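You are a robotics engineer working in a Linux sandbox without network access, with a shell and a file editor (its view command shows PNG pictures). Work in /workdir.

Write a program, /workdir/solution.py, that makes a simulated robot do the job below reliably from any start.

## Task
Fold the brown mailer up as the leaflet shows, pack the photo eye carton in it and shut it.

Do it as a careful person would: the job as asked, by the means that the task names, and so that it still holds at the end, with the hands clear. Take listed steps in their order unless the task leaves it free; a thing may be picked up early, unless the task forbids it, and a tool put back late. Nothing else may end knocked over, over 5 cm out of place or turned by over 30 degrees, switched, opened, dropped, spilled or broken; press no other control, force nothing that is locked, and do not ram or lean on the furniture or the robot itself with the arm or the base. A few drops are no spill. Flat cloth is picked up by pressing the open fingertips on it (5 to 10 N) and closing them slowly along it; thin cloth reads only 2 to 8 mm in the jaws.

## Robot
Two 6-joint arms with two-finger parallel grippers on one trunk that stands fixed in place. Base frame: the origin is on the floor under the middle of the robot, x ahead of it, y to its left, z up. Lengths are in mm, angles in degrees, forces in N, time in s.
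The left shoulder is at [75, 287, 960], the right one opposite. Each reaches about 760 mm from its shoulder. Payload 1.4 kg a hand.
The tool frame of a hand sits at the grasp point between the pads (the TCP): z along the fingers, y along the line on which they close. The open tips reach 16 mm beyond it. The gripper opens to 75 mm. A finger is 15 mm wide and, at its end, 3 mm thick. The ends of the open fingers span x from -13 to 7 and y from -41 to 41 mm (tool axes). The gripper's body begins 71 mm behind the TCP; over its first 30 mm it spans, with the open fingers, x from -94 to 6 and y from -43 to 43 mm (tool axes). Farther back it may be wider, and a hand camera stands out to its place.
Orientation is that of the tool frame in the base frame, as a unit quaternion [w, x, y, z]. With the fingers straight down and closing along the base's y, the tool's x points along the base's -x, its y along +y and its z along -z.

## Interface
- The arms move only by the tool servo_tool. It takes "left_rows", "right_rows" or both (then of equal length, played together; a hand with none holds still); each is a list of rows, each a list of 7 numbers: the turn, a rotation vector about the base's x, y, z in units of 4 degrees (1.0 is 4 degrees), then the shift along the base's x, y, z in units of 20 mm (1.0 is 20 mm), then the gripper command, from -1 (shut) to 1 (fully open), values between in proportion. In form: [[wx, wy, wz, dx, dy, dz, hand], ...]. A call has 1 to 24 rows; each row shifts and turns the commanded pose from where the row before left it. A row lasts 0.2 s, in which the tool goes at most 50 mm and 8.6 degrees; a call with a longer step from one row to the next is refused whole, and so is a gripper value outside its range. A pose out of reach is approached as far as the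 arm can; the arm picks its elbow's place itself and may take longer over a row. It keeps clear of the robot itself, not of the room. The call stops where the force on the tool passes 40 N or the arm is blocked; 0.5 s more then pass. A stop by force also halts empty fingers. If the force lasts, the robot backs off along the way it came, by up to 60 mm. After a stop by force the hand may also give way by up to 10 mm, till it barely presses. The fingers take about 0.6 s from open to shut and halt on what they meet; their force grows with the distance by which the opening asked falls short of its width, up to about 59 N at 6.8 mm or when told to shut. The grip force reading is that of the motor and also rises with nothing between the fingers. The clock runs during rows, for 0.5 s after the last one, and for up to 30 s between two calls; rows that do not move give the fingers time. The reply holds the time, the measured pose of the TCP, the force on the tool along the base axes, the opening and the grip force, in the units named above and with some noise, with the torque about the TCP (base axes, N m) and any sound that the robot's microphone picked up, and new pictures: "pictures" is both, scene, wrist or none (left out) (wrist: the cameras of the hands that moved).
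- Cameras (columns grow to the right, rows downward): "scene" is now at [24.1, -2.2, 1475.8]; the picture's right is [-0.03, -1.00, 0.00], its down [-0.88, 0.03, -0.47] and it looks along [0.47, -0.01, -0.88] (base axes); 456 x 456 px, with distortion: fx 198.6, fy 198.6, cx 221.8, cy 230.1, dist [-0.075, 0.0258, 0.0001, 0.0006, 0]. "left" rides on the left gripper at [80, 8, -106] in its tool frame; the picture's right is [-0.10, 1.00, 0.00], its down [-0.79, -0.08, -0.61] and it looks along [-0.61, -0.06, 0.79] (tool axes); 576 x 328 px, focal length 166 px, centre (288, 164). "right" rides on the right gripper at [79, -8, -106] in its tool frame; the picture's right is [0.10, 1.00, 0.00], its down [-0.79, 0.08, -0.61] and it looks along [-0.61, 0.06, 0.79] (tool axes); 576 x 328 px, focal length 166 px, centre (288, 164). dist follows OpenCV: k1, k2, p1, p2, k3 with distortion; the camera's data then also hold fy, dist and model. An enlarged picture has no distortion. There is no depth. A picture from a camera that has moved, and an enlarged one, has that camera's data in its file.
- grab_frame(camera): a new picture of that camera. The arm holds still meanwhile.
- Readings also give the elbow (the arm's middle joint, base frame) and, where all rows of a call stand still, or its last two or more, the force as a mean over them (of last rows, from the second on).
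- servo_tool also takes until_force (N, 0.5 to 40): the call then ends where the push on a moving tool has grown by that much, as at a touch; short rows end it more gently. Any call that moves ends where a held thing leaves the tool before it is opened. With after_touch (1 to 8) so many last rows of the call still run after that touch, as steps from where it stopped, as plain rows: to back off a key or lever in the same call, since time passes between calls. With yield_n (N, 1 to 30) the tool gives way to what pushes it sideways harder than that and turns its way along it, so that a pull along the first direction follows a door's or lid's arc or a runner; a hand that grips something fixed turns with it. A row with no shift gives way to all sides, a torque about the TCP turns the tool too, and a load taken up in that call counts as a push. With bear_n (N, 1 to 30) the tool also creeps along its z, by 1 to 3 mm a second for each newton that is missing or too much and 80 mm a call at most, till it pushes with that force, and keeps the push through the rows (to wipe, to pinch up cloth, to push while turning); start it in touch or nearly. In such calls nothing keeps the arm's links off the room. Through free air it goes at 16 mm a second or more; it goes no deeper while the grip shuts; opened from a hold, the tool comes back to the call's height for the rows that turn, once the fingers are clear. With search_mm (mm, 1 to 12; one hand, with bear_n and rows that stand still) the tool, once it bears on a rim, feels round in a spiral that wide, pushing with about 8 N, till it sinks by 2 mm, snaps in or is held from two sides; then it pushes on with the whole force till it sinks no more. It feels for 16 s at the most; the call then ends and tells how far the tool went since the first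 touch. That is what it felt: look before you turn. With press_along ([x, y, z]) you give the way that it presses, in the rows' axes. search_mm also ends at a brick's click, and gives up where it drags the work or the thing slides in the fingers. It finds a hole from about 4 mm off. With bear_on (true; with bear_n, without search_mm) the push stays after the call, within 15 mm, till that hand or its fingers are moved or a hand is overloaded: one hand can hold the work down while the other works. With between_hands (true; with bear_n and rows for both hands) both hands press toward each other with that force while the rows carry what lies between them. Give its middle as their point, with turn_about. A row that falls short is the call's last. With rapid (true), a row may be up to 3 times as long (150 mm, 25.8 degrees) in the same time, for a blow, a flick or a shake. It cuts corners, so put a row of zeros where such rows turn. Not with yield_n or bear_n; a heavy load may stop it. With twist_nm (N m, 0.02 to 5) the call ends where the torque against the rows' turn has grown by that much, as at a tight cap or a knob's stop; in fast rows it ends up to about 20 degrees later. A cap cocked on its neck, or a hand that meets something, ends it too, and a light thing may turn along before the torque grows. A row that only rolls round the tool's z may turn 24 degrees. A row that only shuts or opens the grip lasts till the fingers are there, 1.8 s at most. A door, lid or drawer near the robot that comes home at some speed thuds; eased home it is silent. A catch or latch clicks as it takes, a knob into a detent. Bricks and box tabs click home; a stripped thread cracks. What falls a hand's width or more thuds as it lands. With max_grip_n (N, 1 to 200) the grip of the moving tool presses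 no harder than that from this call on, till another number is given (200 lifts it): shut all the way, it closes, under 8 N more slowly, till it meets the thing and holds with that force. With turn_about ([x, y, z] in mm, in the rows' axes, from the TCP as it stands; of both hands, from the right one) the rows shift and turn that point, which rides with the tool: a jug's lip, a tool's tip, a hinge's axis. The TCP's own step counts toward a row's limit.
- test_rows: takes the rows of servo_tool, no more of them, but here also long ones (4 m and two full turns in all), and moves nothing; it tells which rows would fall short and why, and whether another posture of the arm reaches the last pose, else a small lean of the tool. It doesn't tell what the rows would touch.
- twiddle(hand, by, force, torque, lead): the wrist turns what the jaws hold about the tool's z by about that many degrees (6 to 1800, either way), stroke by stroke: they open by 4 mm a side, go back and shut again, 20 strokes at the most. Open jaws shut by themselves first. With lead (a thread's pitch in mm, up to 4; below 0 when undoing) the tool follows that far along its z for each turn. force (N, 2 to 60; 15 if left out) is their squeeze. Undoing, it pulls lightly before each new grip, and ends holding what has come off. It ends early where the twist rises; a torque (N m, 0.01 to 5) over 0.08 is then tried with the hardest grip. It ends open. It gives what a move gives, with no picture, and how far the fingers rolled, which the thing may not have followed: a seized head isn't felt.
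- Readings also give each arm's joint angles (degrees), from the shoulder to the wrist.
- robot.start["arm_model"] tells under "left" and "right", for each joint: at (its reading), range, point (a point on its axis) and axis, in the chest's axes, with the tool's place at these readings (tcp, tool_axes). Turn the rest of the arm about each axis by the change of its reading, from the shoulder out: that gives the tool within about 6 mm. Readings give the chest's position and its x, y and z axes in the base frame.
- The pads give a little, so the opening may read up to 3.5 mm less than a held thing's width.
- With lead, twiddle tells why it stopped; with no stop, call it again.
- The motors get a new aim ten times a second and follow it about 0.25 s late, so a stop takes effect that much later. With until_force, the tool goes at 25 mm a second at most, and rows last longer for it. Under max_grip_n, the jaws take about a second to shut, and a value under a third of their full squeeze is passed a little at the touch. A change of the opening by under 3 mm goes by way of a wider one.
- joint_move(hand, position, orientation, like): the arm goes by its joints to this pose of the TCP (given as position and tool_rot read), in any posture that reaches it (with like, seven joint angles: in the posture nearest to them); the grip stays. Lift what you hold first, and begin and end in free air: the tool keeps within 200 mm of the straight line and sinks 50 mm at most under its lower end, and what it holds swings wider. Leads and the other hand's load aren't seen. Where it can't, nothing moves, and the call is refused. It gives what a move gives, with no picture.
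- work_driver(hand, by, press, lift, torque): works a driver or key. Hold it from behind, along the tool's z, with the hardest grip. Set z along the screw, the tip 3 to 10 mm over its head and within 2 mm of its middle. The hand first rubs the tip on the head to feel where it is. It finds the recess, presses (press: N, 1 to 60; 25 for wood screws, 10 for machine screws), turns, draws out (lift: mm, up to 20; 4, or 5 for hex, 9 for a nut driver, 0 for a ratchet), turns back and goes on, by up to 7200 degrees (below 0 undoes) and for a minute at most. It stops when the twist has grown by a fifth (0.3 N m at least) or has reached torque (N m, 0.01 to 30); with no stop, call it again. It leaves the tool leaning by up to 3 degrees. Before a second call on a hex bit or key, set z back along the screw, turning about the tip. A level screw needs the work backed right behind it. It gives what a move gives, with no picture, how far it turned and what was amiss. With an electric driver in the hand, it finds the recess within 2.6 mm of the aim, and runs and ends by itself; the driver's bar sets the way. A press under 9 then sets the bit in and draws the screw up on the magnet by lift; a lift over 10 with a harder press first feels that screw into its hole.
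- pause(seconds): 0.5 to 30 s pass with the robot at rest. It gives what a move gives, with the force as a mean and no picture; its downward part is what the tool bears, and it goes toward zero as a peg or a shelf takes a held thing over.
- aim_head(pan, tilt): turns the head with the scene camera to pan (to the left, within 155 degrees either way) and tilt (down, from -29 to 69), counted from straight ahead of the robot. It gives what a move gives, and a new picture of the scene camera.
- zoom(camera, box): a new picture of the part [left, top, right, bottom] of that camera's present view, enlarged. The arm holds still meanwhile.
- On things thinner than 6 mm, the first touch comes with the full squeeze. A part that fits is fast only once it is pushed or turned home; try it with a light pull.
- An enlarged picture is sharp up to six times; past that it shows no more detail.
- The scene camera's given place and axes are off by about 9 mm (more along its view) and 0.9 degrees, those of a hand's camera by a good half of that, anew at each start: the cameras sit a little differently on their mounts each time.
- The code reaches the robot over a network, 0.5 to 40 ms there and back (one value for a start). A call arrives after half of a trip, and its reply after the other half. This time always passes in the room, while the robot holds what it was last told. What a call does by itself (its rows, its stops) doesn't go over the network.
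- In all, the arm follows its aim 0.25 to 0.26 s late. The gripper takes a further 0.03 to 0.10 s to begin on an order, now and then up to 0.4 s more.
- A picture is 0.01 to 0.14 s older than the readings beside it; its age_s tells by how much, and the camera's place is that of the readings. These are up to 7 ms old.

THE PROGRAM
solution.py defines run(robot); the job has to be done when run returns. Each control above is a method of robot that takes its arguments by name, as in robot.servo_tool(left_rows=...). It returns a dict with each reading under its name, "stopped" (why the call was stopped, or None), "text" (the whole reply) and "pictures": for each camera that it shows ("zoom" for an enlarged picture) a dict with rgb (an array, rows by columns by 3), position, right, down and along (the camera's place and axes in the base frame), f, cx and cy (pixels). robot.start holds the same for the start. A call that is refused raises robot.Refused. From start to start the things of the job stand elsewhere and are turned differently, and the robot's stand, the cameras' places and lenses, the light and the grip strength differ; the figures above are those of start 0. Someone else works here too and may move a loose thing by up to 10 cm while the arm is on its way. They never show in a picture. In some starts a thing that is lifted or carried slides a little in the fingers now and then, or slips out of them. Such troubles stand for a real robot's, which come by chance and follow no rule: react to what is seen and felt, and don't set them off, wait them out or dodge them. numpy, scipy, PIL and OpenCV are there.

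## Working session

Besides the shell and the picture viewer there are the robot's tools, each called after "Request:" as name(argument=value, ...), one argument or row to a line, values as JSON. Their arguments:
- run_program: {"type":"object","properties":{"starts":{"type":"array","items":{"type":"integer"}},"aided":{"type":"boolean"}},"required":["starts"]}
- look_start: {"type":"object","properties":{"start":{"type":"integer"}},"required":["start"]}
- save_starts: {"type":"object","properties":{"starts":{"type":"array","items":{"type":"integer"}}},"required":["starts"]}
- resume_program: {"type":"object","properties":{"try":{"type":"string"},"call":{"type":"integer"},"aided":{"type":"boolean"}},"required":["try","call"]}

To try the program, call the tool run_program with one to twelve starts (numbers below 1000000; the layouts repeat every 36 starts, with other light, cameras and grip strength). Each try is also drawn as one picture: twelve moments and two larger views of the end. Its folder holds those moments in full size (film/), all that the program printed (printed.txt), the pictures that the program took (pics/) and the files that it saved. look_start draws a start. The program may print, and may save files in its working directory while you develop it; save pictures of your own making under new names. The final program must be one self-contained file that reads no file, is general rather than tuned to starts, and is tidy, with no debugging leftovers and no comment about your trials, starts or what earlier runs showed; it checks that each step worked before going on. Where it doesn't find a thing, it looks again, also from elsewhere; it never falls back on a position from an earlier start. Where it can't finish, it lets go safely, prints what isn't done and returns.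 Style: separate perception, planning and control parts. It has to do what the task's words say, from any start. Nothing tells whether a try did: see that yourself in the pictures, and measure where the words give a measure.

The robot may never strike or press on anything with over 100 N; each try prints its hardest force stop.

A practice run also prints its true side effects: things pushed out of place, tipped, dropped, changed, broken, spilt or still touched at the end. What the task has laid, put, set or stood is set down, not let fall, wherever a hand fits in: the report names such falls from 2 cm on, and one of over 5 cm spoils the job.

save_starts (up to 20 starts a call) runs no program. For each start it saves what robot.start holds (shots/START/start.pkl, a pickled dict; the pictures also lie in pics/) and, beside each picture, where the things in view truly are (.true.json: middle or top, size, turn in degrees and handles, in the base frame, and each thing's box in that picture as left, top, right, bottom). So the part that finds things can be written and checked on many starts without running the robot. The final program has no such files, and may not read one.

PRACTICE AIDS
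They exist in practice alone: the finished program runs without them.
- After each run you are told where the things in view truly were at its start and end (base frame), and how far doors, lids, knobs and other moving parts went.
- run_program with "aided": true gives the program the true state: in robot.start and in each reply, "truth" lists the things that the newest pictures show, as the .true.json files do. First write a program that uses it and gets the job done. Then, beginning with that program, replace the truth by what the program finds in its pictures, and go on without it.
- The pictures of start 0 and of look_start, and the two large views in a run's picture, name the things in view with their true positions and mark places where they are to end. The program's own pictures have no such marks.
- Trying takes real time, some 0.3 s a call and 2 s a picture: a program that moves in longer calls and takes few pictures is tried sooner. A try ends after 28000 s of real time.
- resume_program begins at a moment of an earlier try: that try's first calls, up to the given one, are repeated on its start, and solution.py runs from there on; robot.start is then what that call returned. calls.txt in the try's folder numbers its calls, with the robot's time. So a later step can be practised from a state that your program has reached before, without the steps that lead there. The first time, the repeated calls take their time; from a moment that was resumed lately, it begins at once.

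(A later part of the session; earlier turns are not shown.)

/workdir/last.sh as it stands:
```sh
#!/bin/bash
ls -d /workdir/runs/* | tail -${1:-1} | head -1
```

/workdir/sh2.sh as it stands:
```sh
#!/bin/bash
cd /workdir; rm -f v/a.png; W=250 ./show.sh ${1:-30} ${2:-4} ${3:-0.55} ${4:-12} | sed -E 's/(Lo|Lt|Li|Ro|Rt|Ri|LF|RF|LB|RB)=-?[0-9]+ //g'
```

```bash
cd /workdir; cat dev/lab.py; cat solution.py
```

```text
import sys,pickle,glob,os,time,builtins
import sol
from sol import *
np.set_printoptions(precision=1,suppress=True,linewidth=200)
_f=[]
def print(*a,**k):
    if not _f: _f.append(open('log.txt','w') if os.getcwd()!='/workdir' else sys.stdout)
    builtins.print(*a,**k,file=_f[0],flush=True)
sol.print=print
TN={'left outer wall':'left outer','left wall top':'left top','left inner wall':'left inner','right outer wall':'right outer','right wall top':'right top','right inner wall':'right inner','front wall':'front','back wall':'back','lid':'lid','tuck flap':'flap','left lid wing':'left wing','right lid wing':'right wing','left front ear':'left front ear','right front ear':'right front ear','left back ear':'left back ear','right back ear':'right back ear'}
AB=dict(zip(TN.values(),'Lo Lt Li Ro Rt Ri F B lid flap Lw Rw LF RF LB RB'.split()))
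def truth(r): return {t['name']:t for t in r.get('truth',[])}
def tangles(r):
    T=truth(r); return {a:T['brown mailer '+k]['now'] for k,a in TN.items() if 'brown mailer '+k in T}
def tplace(r):
    T=truth(r); m=T.get('brown mailer')
    if m is None: return None
    A=[(0,0)];B=[m['centre'][:2]]
    for k,v in(('left outer wall',(-93,0)),('right outer wall',(93,0)),('front wall',(0,-56.5)),('back wall',(0,56.5))):
        t=T.get('brown mailer '+k)
        if t: A.append(v);B.append(t['pivot'][:2])
    A=np.array(A,float);B=np.array(B,float); a=A-A.mean(0);b=B-B.mean(0)
    y=np.radians(m['yaw']); s=(a[:,0]*b[:,1]-a[:,1]*b[:,0]).sum()+4000*np.sin(y); c=(a*b).sum()+4000*np.cos(y)
    yaw=np.degrees(np.arctan2(s,c)); return Place(*(B.mean(0)-turn(EZ,yaw)[:2,:2]@A.mean(0)),yaw)
def extra(r): return [l for l in r['text'].split('\n') if not l.startswith(('left_','right_','chest','head','time','left joints','right joints','stops so far'))]
def fa(a): return ' '.join(f'{AB[k]}={v:.0f}' for k,v in a.items() if abs(v)>1.5)
class Rob:
    """counts calls"""
    def __init__(s,robot,n=0): s._r=robot; s.n=n; s.start=robot.start; s.Refused=robot.Refused; s.last=robot.start
    def __getattr__(s,k):
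        f=getattr(s._r,k)
        def g(**a):
            r=f(**a); s.n+=1; s.last=r
            if k=='servo_tool':
                e=extra(r)
                with open('kin.txt','a') as fk:
                    for h in HANDS: fk.write(' '.join(map(str,[SIGN[h],*r[h+'_joint angles'],*r[h+'_position'],*r[h+'_tool_rot'],*r['chest position'],*np.ravel(r['chest axes'])]))+'\n')
                if r['stopped'] or e: print(f'   #{s.n} !',r['stopped'],*[x[:150] for x in e])
            return r
        return g
def W(f=(0,0,0),m=(0,0,0),arm=(0,0,0)):
    f=np.array(f,float); return f if len(f)==6 else np.r_[f,np.array(m,float)+np.cross(arm,f)]
_follow=Hands.follow
def follow(s,paths,**k):
    for h in HANDS: s.goal[h]=s.goal[h]._replace(force=W(s.goal[h].force))
    return _follow(s,{h:[g if g.force is None else g._replace(force=W(g.force)) for g in p] for h,p in paths.items()},**k)
Hands.follow=follow
class Lab:
    def __init__(s,robot,run=None,n=0):
        s.rob=Rob(robot,n); s.angles={}; s.data={}
        if run is None:
            s.H=Hands(s.rob); s.M=tplace(robot.start); s.scene=View(robot.start['pictures']['scene'])
        else:
            d,s.M,s.scene,s.angles,s.data=pickle.load(open(glob.glob(f'/workdir/runs/{run}*/state{n}.pkl')[0],'rb'))
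            s.H=Hands.__new__(Hands); s.H.__dict__.update(d); s.H.robot=s.rob
        old=Arm.readings
        def readings(a,tip,rot):
            q,m=old(a,tip,rot)
            if m<0 and s.rob.n!=s.warned: s.warned=s.rob.n; print('   IK!',a.sign,s.M.local(tip),q,f'{m:.1f}')
            return q,m
        s.warned=-1; Arm.readings=readings
    def save(s):
        d=dict(s.H.__dict__); d.pop('robot'); pickle.dump((d,s.M,s.scene,s.angles,s.data),open(f'state{s.rob.n}.pkl','wb')); print('== saved',s.rob.n)
    def take(s,r,move):
        s.angles.update(tangles(r)); P=tplace(r)
        if P is not None:
            s.P=P; s.tilt=truth(r)['brown mailer'].get('tilt')
            if move: s.M=P
        return P
    def zoom(s,p=(0,0,40),size=330,move=False):
        P=s.M.world(p); u,v=s.scene.pixels(P); h=size/2*s.scene.focal[0]/s.scene.depth(P)
        r=s.rob.zoom(camera='scene',box=[int(u-h),int(v-h),int(u+h),int(v+h)]); s.take(r,move); return r
    def st(s,h,tag='',cam=None,finger=0,move=False):
        H=s.H; t=''
        if cam:
            r=s.zoom(move=move) if cam=='z' else s.rob.grab_frame(camera=h if cam=='w' else cam); P=s.take(r,move)
            t=fa(s.angles)+(f' | dM {s.M.local(P.origin)[:2]} {wrap(P.yaw-s.M.yaw):.1f} t{s.tilt}' if P else '')
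        p,R=H.pose(h); g=H.goal[h]
        print(f'#{s.rob.n}',tag,h[0],s.M.local(p+finger*R[:,1]*H.opening(h)/2),'e',(p-g.tip)@s.M.rot,f'{np.linalg.norm(to_rotvec(R@g.rot.T)):.0f}d o{H.opening(h):.0f} gap{s.gap():.0f} F',(np.array(H.reply[h+'_ft_force'])@s.M.rot).round(),t)
    def hold(s,h,p,b,x,F=(0,0,-20),o=0,up=30):
        H=s.H; H.move(h,s.G((p[0],p[1],up),b,x,o,(0,0,0)),speed=25); H.settle(h,2); H.move(h,s.G((p[0],p[1],3)),speed=8)
        f=H.arms[h].bearable(H.goal[h],W(s.M.rot@vec(*F))); H.move(h,Goal(force=f)); s.st(h,f'hold {f[:3]@s.M.rot}')
    def lift(s,h,dz=35):
        H=s.H; H.move(h,Goal(force=NO_FORCE),Goal(H.goal[h].tip+EZ*dz))
    def gap(s): return ball_gap(*[arm_balls(s.H.arms[h],Goal(*s.H.pose(h))) for h in HANDS])
    def G(s,p=None,back=None,x=None,o=None,F=None,finger=0):
        R=None if back is None else s.M.rot@axes(-vec(*back),vec(*x))
        tip=None if p is None else s.M.world(p)
        if finger: tip=tip-finger*R[:,1]*o/2
        return Goal(tip,R,o,None if F is None else s.M.rot@vec(*F))
    def calibrate(s):
        H=s.H; R0=axes(-EZ,-EX); park={'left':vec(230,480,930),'right':vec(250,-450,930)}
        H.follow({h:[Goal(park[h],R0,0)] for h in HANDS},speed=35)
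        for h in HANDS:
            a=H.arms[h]; c=s.M.world((0,20,0)); rad=unit((c-a.shoulder)*[1,1,0]); tan=np.cross(EZ,rad); r0=(c-a.shoulder)@rad
            for out,side,roll,dr,dt,z in((30,0,0,0,0,120),(12,25,70,-40,-50,70),(45,0,85,30,60,70),(12,-25,-70,-40,50,70),(45,0,-85,30,-60,70),(10,0,0,-30,0,50)):
                R=axes(-EZ+rad*np.tan(np.radians(out))+tan*np.tan(np.radians(side)),-rad)@turn(EZ,roll)
                p=c+rad*(np.clip(r0+dr,330,460 if out<20 else 560)-r0)+tan*dt+EZ*z
                H.move(h,Goal(p,R),speed=35,spin=7); H.move(h,Goal())
                v,mount=H.hand_view(h); C=locate_camera(v,s.M)
                if C is None: print('cal fail'); continue
                W=np.linalg.inv(np.linalg.cholesky(C+np.diag(vec(.5,.5,.4,.09,.09,.08)**2)))
                chi=a.learn(Sighting(H.joints(h),H.lead(h),mount,v.position,v.rot,W))
            print(h,a.errors,f'{chi:.1f}')
            H.move(h,Goal(p+EZ*100),Goal(park[h],R0),speed=35)

class Off:
    """offline checks"""
    G=Lab.G
    def __init__(s,x=342,y=111,yaw=-88.5):
        s.M=Place(x,y,yaw); s.arms={h:Arm(h,(60,-300*SIGN[h],960)) for h in HANDS}
        for a in s.arms.values(): a.errors=a.errors*0
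    def chk(s,gl,gr,angles=None,skip=()):
        B=[arm_balls(s.arms[h],g) if g else None for h,g in zip(HANDS,(gl,gr))]; t=''
        for h,g,b in zip(HANDS,(gl,gr),B):
            if g is None: continue
            u=(b[0]-vec(534,293,730))@turn(EZ,-39); lf=np.maximum(-u[:,1]*.81+u[:,2]*.59,np.abs(u[:,0])-210)-b[1]
            t+=f'{h[0]}: lim{b[2]:4.0f} stand{b[3]:4.0f} leaf{lf.min():4.0f} '
            if angles is not None:
                keep=np.array([NAMES[int(i)] not in skip for i in GRID[:,0]]); P=s.M.world(card_points(angles))[keep]; d=hand_gap(g,P); far=np.linalg.norm(P-g.tip,axis=1)>12; d[~far]=99
                t+=f'card{d.min():4.0f} {NAMES[int(GRID[keep][d.argmin(),0])]:15s}'
        if gl and gr: t+=f' gap{ball_gap(*B):4.0f}'
        return t

def _drag(s,T,pts):
    H=s.H; M0=s.M; R={}
    for h in HANDS:
        rad=unit((M0.world(pts[h])-H.arms[h].shoulder)*[1,1,0]); R[h]=axes(-EZ+rad*.17,-SIGN[h]*EY)
    H.follow({h:[Goal(M0.world(pts[h])+EZ*150,R[h],0),Goal(M0.world(pts[h])+EZ*20)] for h in HANDS},speed=35)
    H.follow({h:[Goal(M0.world(pts[h])),Goal(force=-7*EZ)] for h in HANDS},speed=8)
    way=[Place(*(M0.values()+(T.values()-M0.values())*u)) for u in np.linspace(0,1,5)]
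    H.follow({h:[Goal(P.world(pts[h]),force=-7*EZ+6*unit(T.world(pts[h])-M0.world(pts[h]))) for P in way] for h in HANDS},speed=8)
    s.M=T
    H.follow({h:[Goal(force=NO_FORCE),Goal(H.tip(h)+EZ*60)] for h in HANDS},speed=15)
    s.st('left','dragged','z',move=True); print(s.M.values())
Lab.drag=_drag
def _flick(s,h,edge,d,x,N=16,o0=64,o1=56,r0=-1.8,r1=28,name=None):
    H=s.H; d=vec(*d,0); P=vec(*edge,3)-d*71
    def g(r,o,dz=0,F=0):
        u=cos(r)*d+sin(r)*EZ; return s.G(P+d*max(0,69-o)+u*o/2+EZ*dz,cos(r)*EZ-sin(r)*d,x,o,(0,0,-F))
    H.move(h,g(r0,75,70),g(r0,75,12),speed=35); H.settle(h,1.2); H.move(h,g(r0,75),g(r0,75,0,N),speed=5)
    H.move(h,g(r0,o0,0,N),Goal(),Goal()); s.st(h,f'shut g{H.reply[h+"_grasp_force"]}')
    H.move(h,*[g(r0+(r1-r0)*u**1.5,o0+(o1-o0)*u,0,N) for u in np.linspace(0,1,16)[1:]]); s.st(h,f'rolled g{H.reply[h+"_grasp_force"]}','w')
    H.move(h,g(r1,o1,0,8)._replace(opening=o1+8),Goal(force=NO_FORCE),g(r1,75,15),g(0,75,60)); s.st(h,'flicked','w',move=True)
Lab.flick=_flick
def elastic(a): return min(a,0.4*a+7.2)
def fsign(back,x,d): return 1 if axes(-vec(*back),vec(*x))[:,1]@vec(*d)>0 else -1

def frame(M,angles,name,roll=0,about=93):
    """world pose of a panel's flat coordinates; roll>0 lifts the side away from X=about"""
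    rot,sh=panel_poses(angles)[name]; T=turn(EY,roll*np.sign(about)); c=vec(about,0,0)
    return M.rot@T@rot, M.world(c+T@(sh-c))
def pinch(fr,name,spot,lean,xs,o=0,F=None):
    """tip at spot; back = outward turned by lean toward 'along' (=outward x EZ); tool x = xs*along"""
    rot,sh=fr; out=vec(*PANELS[name].outward,0); al=np.cross(EZ,out)
    back=out*cos(lean)+al*sin(lean)
    return Goal(sh+rot@vec(*spot,0),rot@axes(-back,(al*cos(lean)-out*sin(lean))*xs),o,F)
def _chk(s,tag=''):
    H=s.H; B=[arm_balls(H.arms[h],H.goal[h]._replace(force=W(H.goal[h].force))) for h in HANDS]
    return ' '.join(f'{h[0]}:lim{b[2]:.0f},st{b[3]:.0f}' for h,b in zip(HANDS,B))
Lab.chk=_chk
def wristF(L,h):
    """lateral force from the leads of joints 4,5 (friction not removed)"""
    H=L.H; q=H.joints(h); A=H.arms[h]; tau=np.radians(H.lead(h))*A.STIFFNESS*1000; R=H.pose(h)[1]
    return np.linalg.solve((A.levers(q)[3:5]@R)[:,:2],tau[3:5])@R[:,:2].T@L.M.rot
def tilted(M,roll=0,h=0,about=62):
    """world rot,shift of the mailer frame: front hinge lifted by h at X=about, far edge on table"""
    T=turn(EY,roll)@turn(EX,-np.degrees(h/321)); c=vec(about,-56.5,0)
    return M.rot@T, M.world(c+EZ*h-T@c)
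def fr2(base,angles,name):
    rot,sh=panel_poses(angles)[name]; return base[0]@rot, base[1]+base[0]@sh
def seen(L,names):
    T=truth(L.rob.last); return ' '.join(f"{AB[TN[k]]}{L.M.local(T['brown mailer '+k]['centre'])}" for k in names if 'brown mailer '+k in T)
def family(name):
    out=[name]
    for n in NAMES:
        if PANELS[n].parent in out: out.append(n)
    return out
FINE=np.vstack([RIM[:,:3],GRID])
def push(M,angles,name,spot,R,F=0,o=0,clear=0,group=None,fs=0):
    """finger behind the outer face of a panel, just touching it"""
    rot,sh=frame(M,angles,name); n=rot[:,2]; tip=sh+rot@vec(*spot,-1.5)-fs*R[:,1]*o/2
    rows=FINE[np.isin(FINE[:,0],[NAMES.index(k) for k in (group or family(name))])]
    P=M.world(card_points(angles,rows,-1.5))
    face=np.array([tip+R@vec(x,fs*o/2+y,0) for x in(-8,7) for y in ((-3,3) if not fs else (0,3*fs))])
    tip=tip-n*((face-sh)@n+1.5).max()
    for k in range(60):
        if hand_gap(Goal(tip,R,o),P).min()>=-.3: break
        tip=tip-n
    return Goal(tip-n*clear,R,o,n*F)
def hand_pts(o=0):
    P=[]
    for d in (0,10,20,30,45,60,75,87):
        for x in np.linspace(7,-8-d,2+int(d//12)):
            for s in (-1,1): P.append((x,s*(o/2+3+.32*d),-d))
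    for d in (87,110,135,160):
        for x in np.linspace(7,-94,7):
            for y in np.linspace(-48,48,7):
                if d==87 or abs(y)>47 or x>6 or x<-93: P.append((x,y,-d))
    for x in (25,45,65): P.append((x,0,-140))
    P+=[(x,y,z) for x in(70,100) for y in(-5,22) for z in(-112,-145)]+[(x,y,z) for x in(70,100) for y in(-22,) for z in(-112,-145)]
    return np.array(P,float)
def ear_path(M,side,wall,a,tilt=45,r=22,o=60,tw=0):
    """straddle path; u outward from ear hinge, v inward of wall"""
    rot,sh=frame(M,{wall:a},wall); s=SIGN[side]; t=PANELS[wall].outward[1]
    U,V,Rr=rot@vec(s,0,0),rot[:,2],rot@vec(0,t,0); O=sh+rot@vec(90*s,56.5*t,0)
    R=axes(-(U*sin(tilt)+Rr*cos(tilt)),Rr-U)
    R=turn(Rr,tw)@R
    def g(u,v1,o=o,r=r): return Goal(O+U*u+V*(v1-o/2)+Rr*r,R,o,NO_FORCE)
    return g
def ori(M,az,el,roll):
    """back vector: azimuth az from -X toward +Y, elevation el; roll 0: tool x toward -Y, roll -90: toward +X"""
    b=vec(-cos(el)*cos(az),cos(el)*sin(az),sin(el)); t=turn(EZ,-az)@vec(0,-1,0)
    return M.rot@axes(-b,t)@turn(EZ,roll+az)
def lean(M,bx,by,head):
    """tool whose back leans by bx, by degrees toward +X, +Y; tool x heads to angle head in the mailer frame"""
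    b=unit(vec(np.tan(np.radians(bx)),np.tan(np.radians(by)),1))
    return M.rot@from_rotvec(unit(np.cross(EZ,b))*np.degrees(np.arccos(b[2])))@axes(-EZ,vec(cos(head),sin(head),0))
EARWAY=[(44,-14),(40,12),(22,32),(-5,38),(-28,26),(-38,9)]
def ear_at(M,side,wall,a,u,v,R,r=20):
    rot,sh=frame(M,{wall:a},wall); s=SIGN[side]; t=PANELS[wall].outward[1]
    return Goal(sh+rot@vec((90+u)*s,(56.5+r)*t,v),R,0,NO_FORCE)
def resync(L,h):
    H=L.H; t,R,o=H.command[h]; x,y,z,w=Rotation.from_matrix(R).as_quat(); a=H.read_pose(h)[0]; q=H.arms[h].inverse(t,R)[0]
    H.reply=H.robot.joint_move(hand=h,position=list(map(float,t-R@TIP)),orientation=[float(v) for v in(w,x,y,z)],like=[float(v) for v in np.insert(q,2,0)])
    print('resync',h,(H.read_pose(h)[0]-a)@L.M.rot,H.lead(h),extra(H.reply))
def grip(M,angles,name,spot,ang,xs,o=0,F=NO_FORCE,base=None):
    """back vector lies in the panel, turned by ang from its outward direction toward +z x outward"""
    return pinch(frame(M,angles,name) if base is None else fr2(base,angles,name),name,spot,ang,xs,o,F)
class Side:
    """goals written for the right hand, mirrored for the left"""
    def __init__(s,M,hand): s.M=M; s.flip=vec(SIGN[hand],1,1)
    def world(s,tip,rot,o,F=(0,0,0)):
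        return Goal(s.M.world(s.flip*tip),s.M.rot@(s.flip[:,None]*rot*vec(1,s.flip[0],1)),o,W(s.M.rot@(s.flip*vec(*F))))
    def at(s,p,ln,o=0,F=(0,0,0)): return s.world(vec(*p),lean(ID,*ln),o,F)
    def on(s,name,angles,spot,ln,o=0,F=(0,0,0)):
        rot,sh=panel_poses(angles)[name]; return s.world(sh+rot@vec(*spot),lean(ID,*ln),o,F)
    def grip(s,name,angles,spot,ang,xs,o=0,F=(0,0,0)):
        g=pinch(panel_poses(angles)[name],name,spot,ang,xs); return s.world(g.tip,g.rot,o,F)
ID=Place(0,0,0)
Lab.dry=False
Lab.expect=lambda s,*a,**k: None

class Tagged(np.ndarray):
    def __array_finalize__(s,o): s.angles=None
    def __reduce__(s): return np.asarray(s).__reduce__()
def tag(g,angles):
    t=np.array(g.tip).view(Tagged); t.angles=dict(angles); return g._replace(tip=t)
import sys; sys.path.insert(0,'/workdir/dev')
from job import *
def run(robot):
    L=Lab(robot,'083',375); H=L.H; h='right'
    L.st(h,'','z',move=True); crush(L,h,'wing',54,along=178); L.save(); flap(L,h); L.st(h,'','z',move=True); L.save(); crush(L,h,'flap',L.angles['flap'],mode='keep'); L.save()
    if L.angles['flap']>140: let_go(L,'left'); L.st(h,'','z',move=True); shut(L,h)
```

```bash
cd /workdir; cat src/a_geom.py src/b_card.py src/c_arm.py src/f_ctl.py src/e_plan.py
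```

```text
"""Fold the brown mailer, pack the photo eye carton in it and shut the lid.

Lengths are in mm, angles in degrees, forces in N. The parts, in order: geometry, models of the
card and of the arms, perception, planning, control, and the job itself.
"""
from collections import namedtuple

import cv2
import numpy as np
from scipy import ndimage
from scipy.optimize import least_squares
from scipy.spatial.transform import Rotation

# ---------------------------------------------------------------------------------- geometry

EX, EY, EZ = np.eye(3)
HANDS = ('left', 'right')
OTHER = {'left': 'right', 'right': 'left'}
SIGN = {'left': -1, 'right': 1}
TABLE = 730.0


class Failure(Exception):
    """A step could not be finished."""


def vec(*values):
    return np.array(values, float)


def sin(angle):
    return np.sin(np.radians(angle))


def cos(angle):
    return np.cos(np.radians(angle))


def bearing(v):
    return np.degrees(np.arctan2(v[1], v[0]))


def wrap(angle, period=360):
    return (angle + period / 2) % period - period / 2


def unit(v):
    v = np.asarray(v, float)
    return v / (np.linalg.norm(v, axis=-1, keepdims=True) + 1e-12)


def turn(axis, angle):
    """Rotation matrix about a unit axis."""
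    x, y, z = axis
    k = np.array([[0, -z, y], [z, 0, -x], [-y, x, 0]])
    return np.eye(3) + sin(angle) * k + (1 - cos(angle)) * k @ k


def from_rotvec(v):
    return turn(unit(v), np.linalg.norm(v))


def to_rotvec(rot):
    return Rotation.from_matrix(rot).as_rotvec(degrees=True)


def blend(rot0, rot1, share):
    return from_rotvec(to_rotvec(rot1 @ rot0.T) * share) @ rot0


def axes(z, x):
    """Orientation with the given z, and with its x as near to the given one as can be."""
    z = unit(z)
    x = unit(np.asarray(x, float) - z * (z @ x))
    return np.column_stack([x, np.cross(z, x), z])


class Place:
    """A frame lying on the table top."""

    def __init__(self, x, y, yaw):
        self.origin, self.yaw, self.rot = vec(x, y, TABLE), yaw, turn(EZ, yaw)

    def world(self, points):
        return self.origin + np.asarray(points, float) @ self.rot.T

    def local(self, points):
        return (np.asarray(points, float) - self.origin) @ self.rot

    def values(self):
        return vec(*self.origin[:2], self.yaw)


# ---------------------------------------------------------------------------- model: the card
# The mailer's frame lies under the middle of its floor: x to its right, y toward its lid.

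HALF = 1.5
Panel = namedtuple('Panel', 'parent hinge outward outline')


def mirrored(outline):
    return [(-x, y) for x, y in outline[::-1]]


def flipped(outline):
    return [(x, -y) for x, y in outline[::-1]]


def cut_pattern():
    """The panels of the flat blank, each with the crease that joins it to its parent."""
    def whole(half):
        return half + mirrored(half)

    def band(half):
        return half + flipped(half)

    panels = {
        'floor': Panel(None, (0, 0), (0, 1), whole([(93, -56.5), (93, 56.5)])),
        'front': Panel('floor', (0, -56.5), (0, -1), whole(
            [(0.01, -98.3), (5.5, -99.8), (9.5, -103.8), (11, -109.3), (90, -109.3), (90, -56.5)])),
        'back': Panel('floor', (0, 56.5), (0, 1), whole([(90, 56.5), (90, 109.4)])),
        'lid': Panel('back', (0, 109.4), (0, 1), whole([(82.4, 109.4), (82.4, 218.7)])),
        'flap': Panel('lid', (0, 218.7), (0, 1), whole(
            [(77.2, 218.7), (77.2, 243), (74.5, 254), (66.5, 262.2), (56, 265)]))}
    ear = [(90, 59.5), (138.3, 59.5), (142.3, 63.5), (142.3, 91.3), (117, 105.3), (90, 107.3)]
    wing = [(82.4, 112.3), (89, 113.3), (96, 117.3), (104, 124), (112, 133.5), (119, 144.5),
            (125.8, 158), (125.8, 196.3), (82.4, 211.8)]
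    outer = band([(93, -56.5), (99, -57.8), (146, -57.8)])
    top = band([(146, -53.6), (153, -53.4)])
    inner = band([(153, -53.4), (204, -50.6), (204, -39.5), (206.7, -38), (206.7, -21), (204, -19.5)])
    for side in HANDS:
        for name, parent, x, outline in (
                ('front ear', 'front', 90, flipped(ear)), ('back ear', 'back', 90, ear),
                ('wing', 'lid', 82.4, wing), ('outer', 'floor', 93, outer),
                ('top', side + ' outer', 146, top), ('inner', side + ' top', 153, inner)):
            panels[f'{side} {name}'] = Panel(parent, (x * SIGN[side], 0), (SIGN[side], 0),
                                             outline if side == 'right' else mirrored(outline))
    return panels


PANELS = cut_pattern()
NAMES = list(PANELS)
SLOTS = [[(s * x, t * y) for x, y in ((84.5, 17.8), (89, 17.8), (89, 41.3), (84.5, 41.3))]
         for s in (1, -1) for t in (1, -1)]


def panel_poses(angles):
    """For each panel (rot, shift), which take its flat mid-plane points to the mailer's frame."""
    poses = {'floor': (np.eye(3), vec(0, 0, HALF))}
    for name in NAMES[1:]:
        panel = PANELS[name]
        rot, shift = poses[panel.parent]
        fold = turn((panel.outward[1], -panel.outward[0], 0), angles.get(name, 0.0))
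        hinge = vec(*panel.hinge, 0)
        poses[name] = rot @ fold, shift + rot @ (hinge - fold @ hinge)
    return poses


def crease_length(name):
    panel = PANELS[name]
    ends = [p for p in np.array(panel.outline) if abs((p - panel.hinge) @ panel.outward) < 0.1]
    return np.ptp(np.array(ends) @ vec(panel.outward[1], panel.outward[0]))


def rest_angle(peak):
    """The angle to which a crease springs back once it has been folded this far."""
    return 0.6 * max(peak - 18, 0)


def crease_moment(name, angle, peak=0):
    """The moment in N mm that holds a crease at this angle."""
    return 0.009 * crease_length(name) * (angle - rest_angle(max(peak, angle)))


def rim_samples(step=4.0):
    """Rows of (panel, x, y, outward x, outward y, joined panel or -1) along all outlines."""
    outlines = [np.array(PANELS[name].outline, np.float32) for name in NAMES]
    loops = [(i, loop, 1) for i, loop in enumerate(outlines)]
    loops += [(0, np.array(slot, np.float32), -1) for slot in SLOTS]
    rows = []
    for index, loop, sense in loops:
        sense *= np.sign(cv2.contourArea(loop, True))
        for a, b in zip(loop, np.roll(loop, -1, 0)):
            length = np.linalg.norm(b - a)
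            if length < 5:
                continue
            along = (b - a) / length
            outward = sense * vec(along[1], -along[0])
            count = max(1, int((length - 2) / step))
            for share in (np.arange(count) + 0.5) / count:
                point = a + along * (1 + share * (length - 2))
                probe = tuple(map(float, point + 0.5 * outward))
                joined = [i for i, other in enumerate(outlines)
                          if i != index and cv2.pointPolygonTest(other, probe, False) > 0]
                rows.append((index, *point, *outward, joined[0] if joined else -1))
    return np.array(rows)


RIM = rim_samples()


# ---------------------------------------------------------------------------- model: the arms
# An arm's pose is that of its tip: the point midway between the ends of its fingers.

TIP = vec(0, 0, 16)
NO_FORCE = np.zeros(6)
Sighting = namedtuple('Sighting', 'joints lead mount position rot weight')


class Arm:
    """Kinematics of one arm, and the errors between what its motors read and where it truly is."""
    LOW = vec(-148, -88, 2, -88, 2, -118)
    HIGH = vec(173, 118, 175, 88, 178, 118)
    LINKS = np.array([[20, 0, 0], [0, 0, 264], [-60, 0, 245], [0, 0, 74], [0, 0, 0], [44, 0, 182.3]])
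    CENTRES = np.array([[0, 0, 0], [0, 0, 132], [-54, 0, 122], [0, 0, 55], [0, 0, 35], [0, 0, 90]])
    MASSES = vec(0.15, 1.47, 0.98, 0.47, 0.4, 0.8)
    STIFFNESS = vec(80, 80, 80, 10, 10, 10)            # N m per radian
    FRICTION = vec(0.37, 0.47, 0.4, 0.62, 0.65, 0.62)  # lead of the command that starts an unloaded joint
    BINDING = vec(0.086, 0.086, 0.086, 0.38, 0.38, 0.38)  # and its growth for each N m of load
    SAG = vec(0, 0.039, 0.084, 0.254, 0.579, 0)        # degrees per N m of weight
    PLAY = vec(0.175, 0.071, 0.031, 0.05, 0.104, 0.062)
    # Balls that cover the arm: link, middle in the link's frame, radius.
    BALLS = np.array([
        (1, 0, 0, 130, 45), (1, 0, 0, 200, 45), (2, 0, 0, 0, 60), (2, -55, 0, 40, 52), (2, -60, 0, 100, 42),
        (2, -60, 0, 150, 40), (2, -60, 0, 200, 38), (2, -60, 0, 245, 38), (3, -42, 0, 28, 34), (3, -45, 0, 74, 33),
        (3, -72, 0, 74, 37), (4, 0, 0, -12, 35), (4, 0, 0, 25, 32), (4, 0, 0, 55, 33),
        *[(5, x, y, 95, 26) for x in (-30, 0, 30) for y in (-27, 27)], (5, 12, 0, 130, 32), (5, 36, 0, 160, 16),
        (5, 55, 0, 45, 12), (5, 90, 0, 50, 12), (5, 126, 0, 55, 24)])
    # Unknown at the start: joint offsets, camera shift and turn, shoulder shift and turn.
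    USUAL = vec(*[0] * 16, -0.75, 0)
    SPREAD = vec(0.5, 0.5, 0.5, 2.5, 2, 1.5, 4, 4, 4, 0.5, 0.5, 0.5, 16, 14, 8, 0.3, 0.4, 1)

    def __init__(self, hand, shoulder):
        self.sign, self.shoulder = SIGN[hand], np.asarray(shoulder, float)
        self.errors, self.sightings = self.USUAL.copy(), []

    def links(self, q):
        """Each joint's point and axis and each link's orientation, then the tip."""
        s, point, rot = self.sign, self.shoulder, np.eye(3)
        points, spins, rots = [], [], []
        for axis, angle, link in zip((s * EZ, EY, EY, EY, s * EX, s * EZ), q - vec(0, 0, 0, 0, 90, 0),
                                     self.LINKS):
            points.append(point)
            spins.append(rot @ axis)
            rot = rot @ turn(axis, angle)
            rots.append(rot)
            point = point + rot @ link
        return np.array(points), np.array(spins), np.array(rots), point

    def forward(self, q):
        _, _, rots, tip = self.links(q)
        return tip, rots[-1]

    def spheres(self, q):
        points, _, rots, _ = self.links(q)
        link = self.BALLS[:, 0]
        return points[link] + np.einsum('kij,kj->ki', rots[link], self.BALLS[:, 1:4]), self.BALLS[:, 4]

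    def inverse(self, tip, rot):
        """Joint angles for a pose, and how far they are from the nearest limit."""
        wrist = tip - rot @ self.LINKS[5] - self.shoulder
        heading = bearing(wrist)
        r = turn(EZ, -heading) @ rot
        pitch = (bearing((r[2, 2], r[0, 2])) + 60) % 360 - 60
        out, up = np.hypot(*wrist[:2]) - 20 - 74 * sin(pitch), wrist[2] - 74 * cos(pitch)
        upper, lower, span = 264, np.hypot(60, 245), np.hypot(out, up)
        bend = np.degrees(np.arccos(np.clip((span**2 - upper**2 - lower**2) / (2 * upper * lower), -1, 1)))
        shoulder = bearing((up, out)) - bearing((upper + lower * cos(bend), lower * sin(bend)))
        elbow = bend + bearing((245, 60))
        q = vec(self.sign * heading, shoulder, elbow, pitch - shoulder - elbow,
                90 - self.sign * np.degrees(np.arcsin(np.clip(r[1, 2], -1, 1))),
                self.sign * bearing((r[1, 1], r[1, 0])))
        return q, min((q - self.LOW).min(), (self.HIGH - q).min(), 0.7 * (upper + lower - span))

    def weight(self, q):
        """The torque of the arm's weight about each joint."""
        points, spins, rots, _ = self.links(q)
        centres = points + np.einsum('kij,kj->ki', rots, self.CENTRES)
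        mass = np.cumsum(self.MASSES[::-1])[::-1, None]
        moment = np.cumsum((self.MASSES[:, None] * centres)[::-1], 0)[::-1] - mass * points
        return (np.cross(moment, -0.00981 * EZ) * spins).sum(1)

    def sag(self, q):
        return self.SAG * self.weight(q)

    def levers(self, q):
        """The tip's shift for a radian of each joint."""
        points, spins, _, tip = self.links(q)
        return np.cross(spins, tip - points)

    def torques(self, q, load):
        """The joint torques in N m at which the tip gives out this force and this moment in N mm."""
        points, spins, _, tip = self.links(q)
        return (np.cross(spins, tip - points) @ load[:3] + spins @ load[3:]) / 1000

    def give(self, q, load):
        """The lead of the command over the joints that makes the tip give out this load."""
        return np.degrees(self.torques(q, load) / self.STIFFNESS)

    def friction(self, q, load=NO_FORCE):
        return self.FRICTION + self.BINDING * np.abs(self.weight(q) - self.torques(q, load))

    def bearable(self, goal, force):
        """The force, scaled down till the lead that it takes does not count as a blocked arm."""
        q, _ = self.readings(goal.tip, goal.rot)
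        (tip0, rot0), (tip1, rot1) = self.forward(q), self.forward(q + self.give(q, force))
        return force * min(1, 88 / np.linalg.norm(tip1 - tip0), 13 / np.linalg.norm(to_rotvec(rot1 @ rot0.T)))

    def true_pose(self, q, lead, errors=None):
        """Where the tip truly is at these readings; lead is the command less the reading."""
        errors = self.errors if errors is None else errors
        tip, rot = self.forward(q + errors[:6] + self.sag(q) - self.PLAY * np.clip(lead / self.friction(q), -1, 1))
        lean = from_rotvec(errors[15:])
        return self.shoulder + errors[12:15] + lean @ (tip - self.shoulder), lean @ rot

    def readings(self, tip, rot):
        """The readings at which the tip truly has this pose, and their margin to the limits."""
        lean = from_rotvec(self.errors[15:])
        q, margin = self.inverse(self.shoulder + (tip - self.shoulder - self.errors[12:15]) @ lean, lean.T @ rot)
        q = q - self.errors[:6] - self.sag(q)
        return q, min((q - self.LOW).min(), (self.HIGH - q).min(), margin + 3)

    def camera_pose(self, q, lead, mount, errors=None):
        errors = self.errors if errors is None else errors
        tip, rot = self.true_pose(q, lead, errors)
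        return tip + rot @ (mount[0] + errors[6:9]), rot @ from_rotvec(errors[9:12]) @ mount[1]

    def learn(self, sighting):
        """Refit the errors to all measured poses of the hand's camera."""
        self.sightings.append(sighting)

        def misfit(errors):
            rows = [(errors - self.USUAL) / self.SPREAD]
            for seen in self.sightings:
                position, rot = self.camera_pose(seen.joints, seen.lead, seen.mount, errors)
                rows.append(seen.weight @ np.r_[position - seen.position, to_rotvec(rot @ seen.rot.T)])
            return np.concatenate(rows)

        fit = least_squares(misfit, self.errors, x_scale=self.SPREAD, max_nfev=4)
        self.errors = fit.x
        return np.sqrt(np.mean(fit.fun[-6:] ** 2))


# ----------------------------------------------------------------------------------- control

class Hands:
    """Moves the fingertips along true paths in spite of soft, sticky joints."""

    def __init__(self, robot):
        self.robot, self.reply = robot, robot.start
        self.arms, self.command, self.goal = {}, {}, {}
        for hand in HANDS:
            points = robot.start['arm_model'][hand]['point']
            self.arms[hand] = Arm(hand, vec(*points[0][:2], points[1][2]) + robot.start['chest position'])
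            self.restart(hand, self.opening(hand))

    def restart(self, hand, opening):
        """Take the present pose as the command, as the robot does at the start and after a stop."""
        self.command[hand] = *self.read_pose(hand), opening
        self.goal[hand] = Goal(*self.pose(hand), opening, NO_FORCE)

    def read_pose(self, hand):
        w, x, y, z = self.reply[hand + '_tool_rot']
        rot = Rotation.from_quat([x, y, z, w]).as_matrix()
        return self.reply[hand + '_position'] + rot @ TIP, rot

    def joints(self, hand):
        """The joint readings, refined by the finer reading of the tip's place."""
        arm, q = self.arms[hand], np.delete(self.reply[hand + '_joint angles'], 2)
        levers = np.radians(arm.levers(q))
        return q + levers @ np.linalg.solve(levers.T @ levers + 4 * np.eye(3), self.read_pose(hand)[0] - arm.forward(q)[0])

    def lead(self, hand):
        return self.arms[hand].inverse(*self.command[hand][:2])[0] - self.joints(hand)

    def pose(self, hand):
        return self.arms[hand].true_pose(self.joints(hand), self.lead(hand))

    def tip(self, hand):
        return self.pose(hand)[0]

    def opening(self, hand):
        return self.reply[hand + '_opening']

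    def send(self, steps, **options):
        """Play lists of (joint command, opening), one list for each hand and all of one length."""
        poses = {hand: [self.command[hand]] for hand in steps}
        for step in zip(*steps.values()):
            ends = {hand: (*self.arms[hand].forward(np.clip(q, Arm.LOW + 0.5, Arm.HIGH - 0.5)), opening)
                    for hand, (q, opening) in zip(steps, step)}
            count = max(self.pieces(poses[hand][-1], ends[hand], 44, 8) for hand in steps)
            for hand in steps:
                (tip0, rot0, open0), (tip1, rot1, open1) = poses[hand][-1], ends[hand]
                poses[hand] += [(tip0 + (tip1 - tip0) * s, blend(rot0, rot1, s), open0 + (open1 - open0) * s)
                                for s in np.arange(1, count + 1) / count]
        total = len(next(iter(poses.values()))) - 1
        for first in range(0, total, 24):
            batch = {hand: path[first:first + 25] for hand, path in poses.items()}
            rows = {hand + '_rows': [self.row(a, b) for a, b in zip(path, path[1:])] for hand, path in batch.items()}
            self.reply = self.robot.servo_tool(**rows, pictures='none', **options)
            for hand, path in batch.items():
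                self.command[hand] = path[-1]
            if self.reply['stopped'] or 'would meet' in self.reply['text']:
                for hand in HANDS:
                    self.restart(hand, self.command[hand][2])
                return False
        return True

    @staticmethod
    def pieces(start, end, length, angle):
        return int(np.ceil(max(np.linalg.norm(end[0] - start[0]) / length,
                               np.linalg.norm(to_rotvec(end[1] @ start[1].T)) / angle, 1)))

    @staticmethod
    def row(start, end):
        shift = end[0] - end[1] @ TIP - start[0] + start[1] @ TIP
        return [*map(float, to_rotvec(end[1] @ start[1].T) / 4), *map(float, shift / 20),
                float(np.clip(end[2] / 37.5 - 1, -1, 1))]

    def follow(self, paths, speed=20, spin=6, **options):
        """Run through lists of goals; the command leads each joint by its friction and its load."""
        steps = {hand: [] for hand in paths}
        last = {hand: self.arms[hand].readings(*self.pose(hand))[0] for hand in paths}
        for index in range(max(map(len, paths.values()))):
            ends = {hand: Goal(*(old if new is None else new
                                 for old, new in zip(self.goal[hand], path[min(index, len(path) - 1)])))
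                    for hand, path in paths.items()}
            count = max(max(self.pieces(self.goal[hand], end, speed, spin),
                            int(np.linalg.norm((end.force - self.goal[hand].force)[:3]) / 4))
                        for hand, end in ends.items())
            for hand, end in ends.items():
                arm, start = self.arms[hand], self.goal[hand]
                for s in np.arange(1, count + 1) / count:
                    q, _ = arm.readings(start.tip + (end.tip - start.tip) * s, blend(start.rot, end.rot, s))
                    force = start.force + (end.force - start.force) * s
                    lead = (arm.friction(q, force) + Arm.PLAY) * np.tanh((q - last[hand]) / 0.12)
                    lead += arm.give(q, force)
                    steps[hand].append((q + lead, start.opening + (end.opening - start.opening) * s))
                    last[hand] = q
                self.goal[hand] = end
        return self.send(steps, **options)

    def move(self, hand, *goals, **options):
        return self.follow({hand: goals}, **options)

    def settle(self, hand, tolerance=1.2, tries=4):
        """In free air, work off the error that the joints' friction has left."""
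        arm, goal = self.arms[hand], self.goal[hand]
        for attempt in range(tries + 1):
            tip, rot = self.pose(hand)
            error = np.linalg.norm(goal.tip - tip)
            if error < tolerance or attempt == tries:
                return error
            q = self.joints(hand)
            missing = arm.readings(goal.tip, goal.rot)[0] - arm.readings(tip, rot)[0]
            load, friction = arm.give(q, goal.force), arm.friction(q, goal.force)
            lead, way = self.lead(hand) - load, np.sign(missing)
            start = np.where(lead * way > 0.6 * friction, np.minimum(lead * way, 1.5 * friction), 0.85 * friction)
            lead = np.where(np.abs(missing) > 0.08, missing + way * start, 0.5 * lead)
            self.send({hand: [(q + lead + load, goal.opening)]})

    def hand_view(self, hand):
        """A picture of the hand's camera, and the camera's nominal pose on the tool."""
        view = View(self.robot.grab_frame(camera=hand)['pictures'][hand])
        tip, rot = self.read_pose(hand)
        mount = (view.position - tip) @ rot, rot.T @ view.rot
        view.position, view.rot = self.arms[hand].camera_pose(self.joints(hand), self.lead(hand), mount)
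        return view, mount


# ---------------------------------------------------------------------------------- planning

Goal = namedtuple('Goal', 'tip rot opening force', defaults=(None,) * 4)
STAND = 150.0


def card_grid(step=9.0):
    """Rows of (panel, x, y) that cover the blank."""
    rows = [RIM[::2, :3]]
    for index, name in enumerate(NAMES):
        outline = np.array(PANELS[name].outline, np.float32)
        (x0, y0), (x1, y1) = outline.min(0), outline.max(0)
        rows.append([(index, x, y) for x in np.arange(x0 + 3.5, x1, step) for y in np.arange(y0 + 3.5, y1, step)
                     if cv2.pointPolygonTest(outline, (float(x), float(y)), False) > 0])
    return np.vstack(rows)


GRID = card_grid()


def card_points(angles, rows=GRID, lift=0.0):
    """Where these rows of (panel, x, y) lie in the mailer's frame."""
    poses = panel_poses(angles)
    rots, shifts = (np.array([poses[name][k] for name in NAMES]) for k in (0, 1))
    index = rows[:, 0].astype(int)
    return np.einsum('kij,kj->ki', rots[index], np.c_[rows[:, 1:3], np.full(len(rows), lift)]) + shifts[index]


def hand_gap(goal, points):
    """About how far each point is from the fingers, the gripper's body and the camera."""
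    x, y, z = ((points - goal.tip) @ goal.rot).T
    depth, aside = -z, np.abs(y) - goal.opening / 2
    finger = np.max([-depth, depth - 90, x - 7, 0.71 * (-x - 8 - depth), -aside, 0.95 * (aside - 3 - 0.32 * depth)], 0)
    body = np.max([85 - depth, depth - 190, x - 7, -x - 94, np.abs(y) - 48], 0)
    camera = np.max([np.abs(depth - 130) - 18, -x, x - 100, np.abs(y) - 22], 0)
    return np.min([finger, body, camera], 0)


def arm_balls(arm, goal):
    """The balls of an arm at a goal, and its margin to the joint limits and to the robot's stand."""
    q, margin = arm.readings(goal.tip, goal.rot)
    centres, radii = arm.spheres(q + arm.errors[:6])
    lead = q + arm.give(q, NO_FORCE if goal.force is None else goal.force)
    aimed = arm.spheres(lead)[0]
    room = np.maximum(aimed[:, 0] - STAND, aimed[:, 2] - 910) - radii
    return centres + arm.errors[12:15], radii, min(margin, (lead - Arm.LOW).min(), (Arm.HIGH - lead).min()), room.min()


def ball_gap(first, second):
    return (np.linalg.norm(first[0][:, None] - second[0], axis=2) - first[1][:, None] - second[1]).min()
```

View /workdir/start0/pics/000_scene.png

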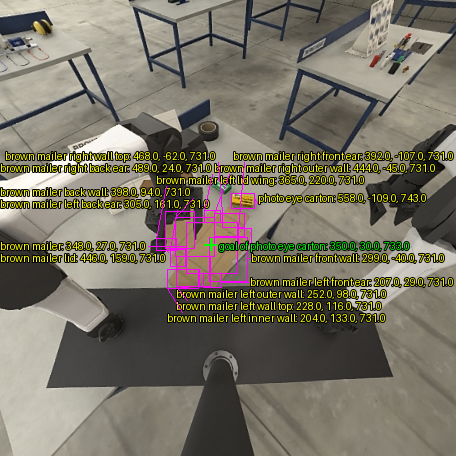

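```bash
cd /workdir; cat show.sh; ls runs | tail -8; ls runs/087_start14; cat runs/087_start14/log.txt | sed -E 's/(Lo|Lt|Li|Ro|Rt|Ri|LF|RF|LB|RB)=-?[0-9]+ //g' | cut -c1-170; cat dev/dry.py; cat /tmp/t3.py
```

```text
#!/bin/bash
cd /workdir; D=$(./last.sh); tail -${1:-60} $D/log.txt | cut -c1-${W:-200}; tail -5 $D/printed.txt | cut -c1-200
F=$(ls $D/pics/*zoom.png 2>/dev/null | tail -${4:-12}); [ -n "$F" ] && python3 tools/mont.py v/a.png ${2:-4} ${3:-0.75} $F; true
080_start14
081_start14
082_start14
083_start14
084_start14
085_start14
086_start14
087_start14
calls.txt
film
film.png
kin.txt
log.txt
pics
printed.txt
solution.py
state388.pkl
state406.pkl
state414.pkl
#376  r [104.8  17.9 158.8] e [ 1.4  1.3 -0.2] 0d o16 gap113 F [-3.  4.  0.] B=86 Lw=88 Rw=54 F=90 | dM [0. 0.] 0.0 t0
#379 straddle r [140.7  63.5 124.4] e [1.2 0.7 1.4] 0d o40 gap161 F [-0. -1. -2.] 
#381 90 r [ 93.   61.3 122.7] e [ 0.6  2.2 -0.6] 1d o47 gap120 F [ 5. -6.  1.] B=86 Lw=88 Rw=79 F=90 | dM [-0.4 -0.6] 0.1 t0
#383 over r [ 72.4  64.4 120.6] e [ 5.5  5.6 -2.7] 1d o34 gap104 F [ 6. -7. -1.] B=86 Lw=88 Rw=117 F=90 lid=-4 | dM [-2.   0.3] 0.8 t0
#385 squeezed r [ 71.4  66.4 120.4] e [ 9.   1.6 -2.4] 2d o6 gap105 F [ 5. -4.  0.] B=86 Lw=88 Rw=164 F=90 | dM [-2.8  0.3] 1.1 t0
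#388 rest r [141.3  60.4 120.6] e [ 1.9  1.8 -2.8] 1d o49 gap161 F [-2.  6. -1.] B=86 Lw=88 Rw=85 F=90 | dM [-3.   0.3] 1.1 t0
== saved 388
#396 held r [ 40.2  73.  185. ] e [ 2.2  0.7 -5.1] 0d o2 gap102 F [-2.  8.  1.] B=86 Lw=88 Rw=85 F=90 | dM [-2.8 -0.1] 0.7 t0
#398 turned r [ 40.1  45.5 172.1] e [ 2.1  0.5 -1.2] 1d o2 gap52 F [ 3. -1.  3.] B=86 Lw=88 Rw=85 F=90 lid=2 flap=70 | dM [-3.3 -0.2] 0.5 t0
#400 back r [ 38.6 122.9 137.1] e [0.6 1.1 5.4] 1d o2 gap41 F [ 3. -6.  5.] B=83 Lw=88 Rw=78 F=90 lid=-39 flap=116 | dM [-3.8  0.7] 1.0 t0
#402 fore r [ 41.2  22.4 170.7] e [ 3.2  5.8 -1.3] 1d o2 gap50 F [-2.  3. -0.] B=84 Lw=88 Rw=78 F=90 lid=15 flap=60 | dM [-2.7 -2.7] 0.0 t0
#405 free r [ 71.8  11.5 189.8] e [ 2.   1.7 -3.1] 0d o20 gap92 F [-4.  3. -2.] B=84 Lw=88 Rw=78 F=90 lid=3 flap=59 | dM [-2.7 -3.2] -0.1 t0
#406  r [ 74.5  14.8 189.8] e [ 2.   1.7 -3.1] 0d o20 gap92 F [-4.  3. -2.] B=84 Lw=88 Rw=78 F=90 lid=3 flap=59 | dM [0. 0.] 0.0 t0
== saved 406
#408 straddle r [ 30.   64.8 212.3] e [-0.  -0.8 -1.3] 0d o42 gap95 F [ 2. -4. -0.] 
#410 90 r [ 32.4  60.8 164.3] e [ 2.4  0.6 -4.4] 1d o47 gap83 F [-1.  3.  6.] B=86 Lw=88 Rw=78 F=90 lid=17 flap=59 | dM [ 0.  -0.3] -0.1 t0
#412 over r [ 33.6  71.4 138.8] e [ 3.6 12.8 -4.5] 2d o34 gap85 F [-0.  1.  3.] B=87 Lw=88 Rw=78 F=90 lid=12 flap=58 | dM [ 0.  -0.4] 0.2 t0
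#414 squeezed r [ 32.6  68.1 135.9] e [ 2.6  3.8 -2.5] 1d o0 gap82 F [ 1. -3. -1.] B=87 Lw=88 Rw=78 F=90 lid=5 flap=58 | dM [ 0.  -0.4] 0.2 t0
== saved 414
from lab import *
import lab
def leaf_gap(B,d):
    n=B[0][:,:2].sum(1)/2**.5-d-405; s=(B[0][:,0]-B[0][:,1])/2**.5
    return (np.maximum(-n*.81+(B[0][:,2]-730)*.59,s-450)-B[1]).min()
def gaps(goal,points):
    x,y,z=((points-goal.tip)@goal.rot).T; depth,aside=-z,np.abs(y)-goal.opening/2
    finger=np.max([-depth,depth-90,x-7,.71*(-x-8-depth),-aside,.95*(aside-3-.32*depth)],0)
    body=np.max([85-depth,depth-190,x-7,-x-94,np.abs(y)-45],0); camera=np.max([np.abs(depth-130)-18,-x,x-100,np.abs(y)-22],0)
    return finger,np.minimum(body,camera)
class DryHands:
    def __init__(s,L,d,step):
        s.L=L; s.d=d; s.step=step; s.arms={h:Arm(h,(60,-300*SIGN[h],960)) for h in HANDS}
        for a in s.arms.values(): a.errors=a.errors*0
        R0=axes(-EZ,-EX); s.goal={'left':Goal(vec(230,480,930),R0,0,NO_FORCE),'right':Goal(vec(250,-450,930),R0,0,NO_FORCE)}
        s.B={h:arm_balls(s.arms[h],s.goal[h]) for h in HANDS}; s.reset(); s.jump=set(HANDS); s.worst={}
    def reset(s): s.m={}
    def note(s,k,v,w=''):
        if v<s.m.get(k,(1e9,))[0]: s.m[k]=(v,w)
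    def follow(s,paths,**k):
        for i in range(max(map(len,paths.values()))):
            ends={h:Goal(*(o if n is None else n for o,n in zip(s.goal[h],p[min(i,len(p)-1)]))) for h,p in paths.items()}
            ends={h:g._replace(force=W(g.force)) for h,g in ends.items()}
            n=1 if s.jump&set(paths) else max(Hands.pieces(s.goal[h],e,s.step,s.step) for h,e in ends.items()); s.jump-=set(paths)
            a0=dict(s.L.plan); a1={}
            for h,p in paths.items(): a1.update(getattr(p[min(i,len(p)-1)].tip,'angles',None) or {})
            for u in np.arange(1,n+1)/n:
                s.L.plan.update({k:a0.get(k,0)+(v-a0.get(k,0))*u for k,v in a1.items()})
                for h,e in ends.items():
                    a=s.goal[h]; g=Goal(a.tip+(e.tip-a.tip)*u,blend(a.rot,e.rot,u) if n>1 else e.rot,a.opening+(e.opening-a.opening)*u,a.force+(e.force-a.force)*u)
                    B=s.B[h]=arm_balls(s.arms[h],g); q=s.arms[h].readings(g.tip,g.rot)[0]; j=np.minimum(q-Arm.LOW,Arm.HIGH-q)
                    s.note(h[0]+'lim',B[2],f'j{j.argmin()+1}' if j.min()<B[2]+8 else 'far'); s.note(h[0]+'st',B[3]); s.note(h[0]+'leaf',leaf_gap(B,s.d))
                    if s.L.full:
                        pts=g.tip+hand_pts(g.opening)@g.rot.T; far=np.linalg.norm(pts-g.tip,axis=1)>50+g.opening/2; on=pts[:,:2].sum(1)/2**.5>s.d-10
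                        s.note(h[0]+'low',min([99,*(pts[far&on,2]-730),*(B[0][:14,2]-B[1][:14]-730)]))
                        P,names=s.L.cloud(); fg,dd=gaps(g,P); fg[np.linalg.norm(P-g.tip,axis=1)<14+g.opening/2]=99
                        db=(np.linalg.norm(P[::3,None]-B[0][:14],axis=2)-B[1][:14]).min(1); dd[::3]=np.minimum(dd[::3],db)
                        s.note(h[0]+'card',dd.min(),AB.get(NAMES[names[dd.argmin()]],'fl')); s.note(h[0]+'fin',fg.min()+8,AB.get(NAMES[names[fg.argmin()]],'fl'))
                s.note('gap',ball_gap(*s.B.values()))
            s.goal.update(ends)
        return True
    def move(s,h,*g,**k): return s.follow({h:g})
    def settle(s,*a,**k): return 0
    def tip(s,h): return s.goal[h].tip
    def pose(s,h): return s.goal[h][:2]
    def opening(s,h): return s.goal[h].opening
NEED={'lim':12,'st':20,'leaf':25,'low':8,'card':8,'fin':3,'gap':10}
class Dry(Lab):
    dry=True
    def __init__(s,x,y,yaw,d=153,angles={},full=True,quiet=False,step=30):
        s.M=Place(x,y,yaw); s.full=full; s.quiet=quiet; s.H=DryHands(s,d,step); s.plan=dict(angles); s.angles=s.plan; s.skip=(); s.score=[]; s.data={}; s._c=None
    def cloud(s):
        key=(tuple(s.plan.items()),s.skip,tuple(s.M.values()))
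        if s._c is None or s._c[0]!=key:
            rows=GRID[~np.isin(GRID[:,0],[NAMES.index(k) for k in s.skip])]; s._c=key,s.M.world(card_points(s.plan,rows if len(rows) else GRID[:1]))-EZ*500*(len(rows)==0),(rows if len(rows) else GRID[:1])[:,0].astype(int)
        return s._c[1:]
    def expect(s,angles={},skip=()): s.plan.update(angles); s.skip=tuple(skip)
    def st(s,h,tag='',*a,**k):
        r={k:(v[0]+15*(k=='gap'))/NEED[k if k=='gap' else k[1:]] for k,v in s.H.m.items()}; s.score+=[v if 'fin' not in k else v*2 for k,v in r.items()]
        if not s.quiet and r and min(r.values())<2: print(f'{tag:10s}',' '.join(f"{'*' if r[k]<1 else ''}{k}{v[0]:.0f}{v[1]}" for k,v in s.H.m.items() if r[k]<(1.8 if 'fin' in k else 2)))
        s.H.reset()
    def save(s): pass
    def chk(s): return ''
    def value(s): return -np.log(np.exp(-3*np.minimum(s.score,4)).sum())/3
def tune(f,x0,sd,n=150,seed=0):
    """f(x) -> value; simple hill climb"""
    rng=np.random.default_rng(seed); x=vec(*x0); sd=vec(*sd); v=f(x)
    for k in range(n):
        y=x+sd*rng.normal(size=len(x))*(rng.random(len(x))<.6)*(1-.8*k/n); w=f(y)
        if w>v: v,x=w,y
    return v,x
import sys,time; sys.path.insert(0,'/workdir/dev')
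from dry import *
from job import *
A={'back':85,'front':90}; A.update({f'{h} {n}':90 for h in HANDS for n in ('outer','top','inner','front ear','back ear')})
def f(p,d,quiet=True):
    L=Dry(*p,d,A,step=60,full=not quiet,quiet=quiet); seq(L); return L.value()
if __name__=='__main__':
  for d in (153,):
    for yaw in (-100,-90,-80,-70):
        for y in (60,20,-20): print(yaw,y,' '.join('%5.2f'%f((x,y,yaw),d) for x in (360,385,410,435,460)))
```

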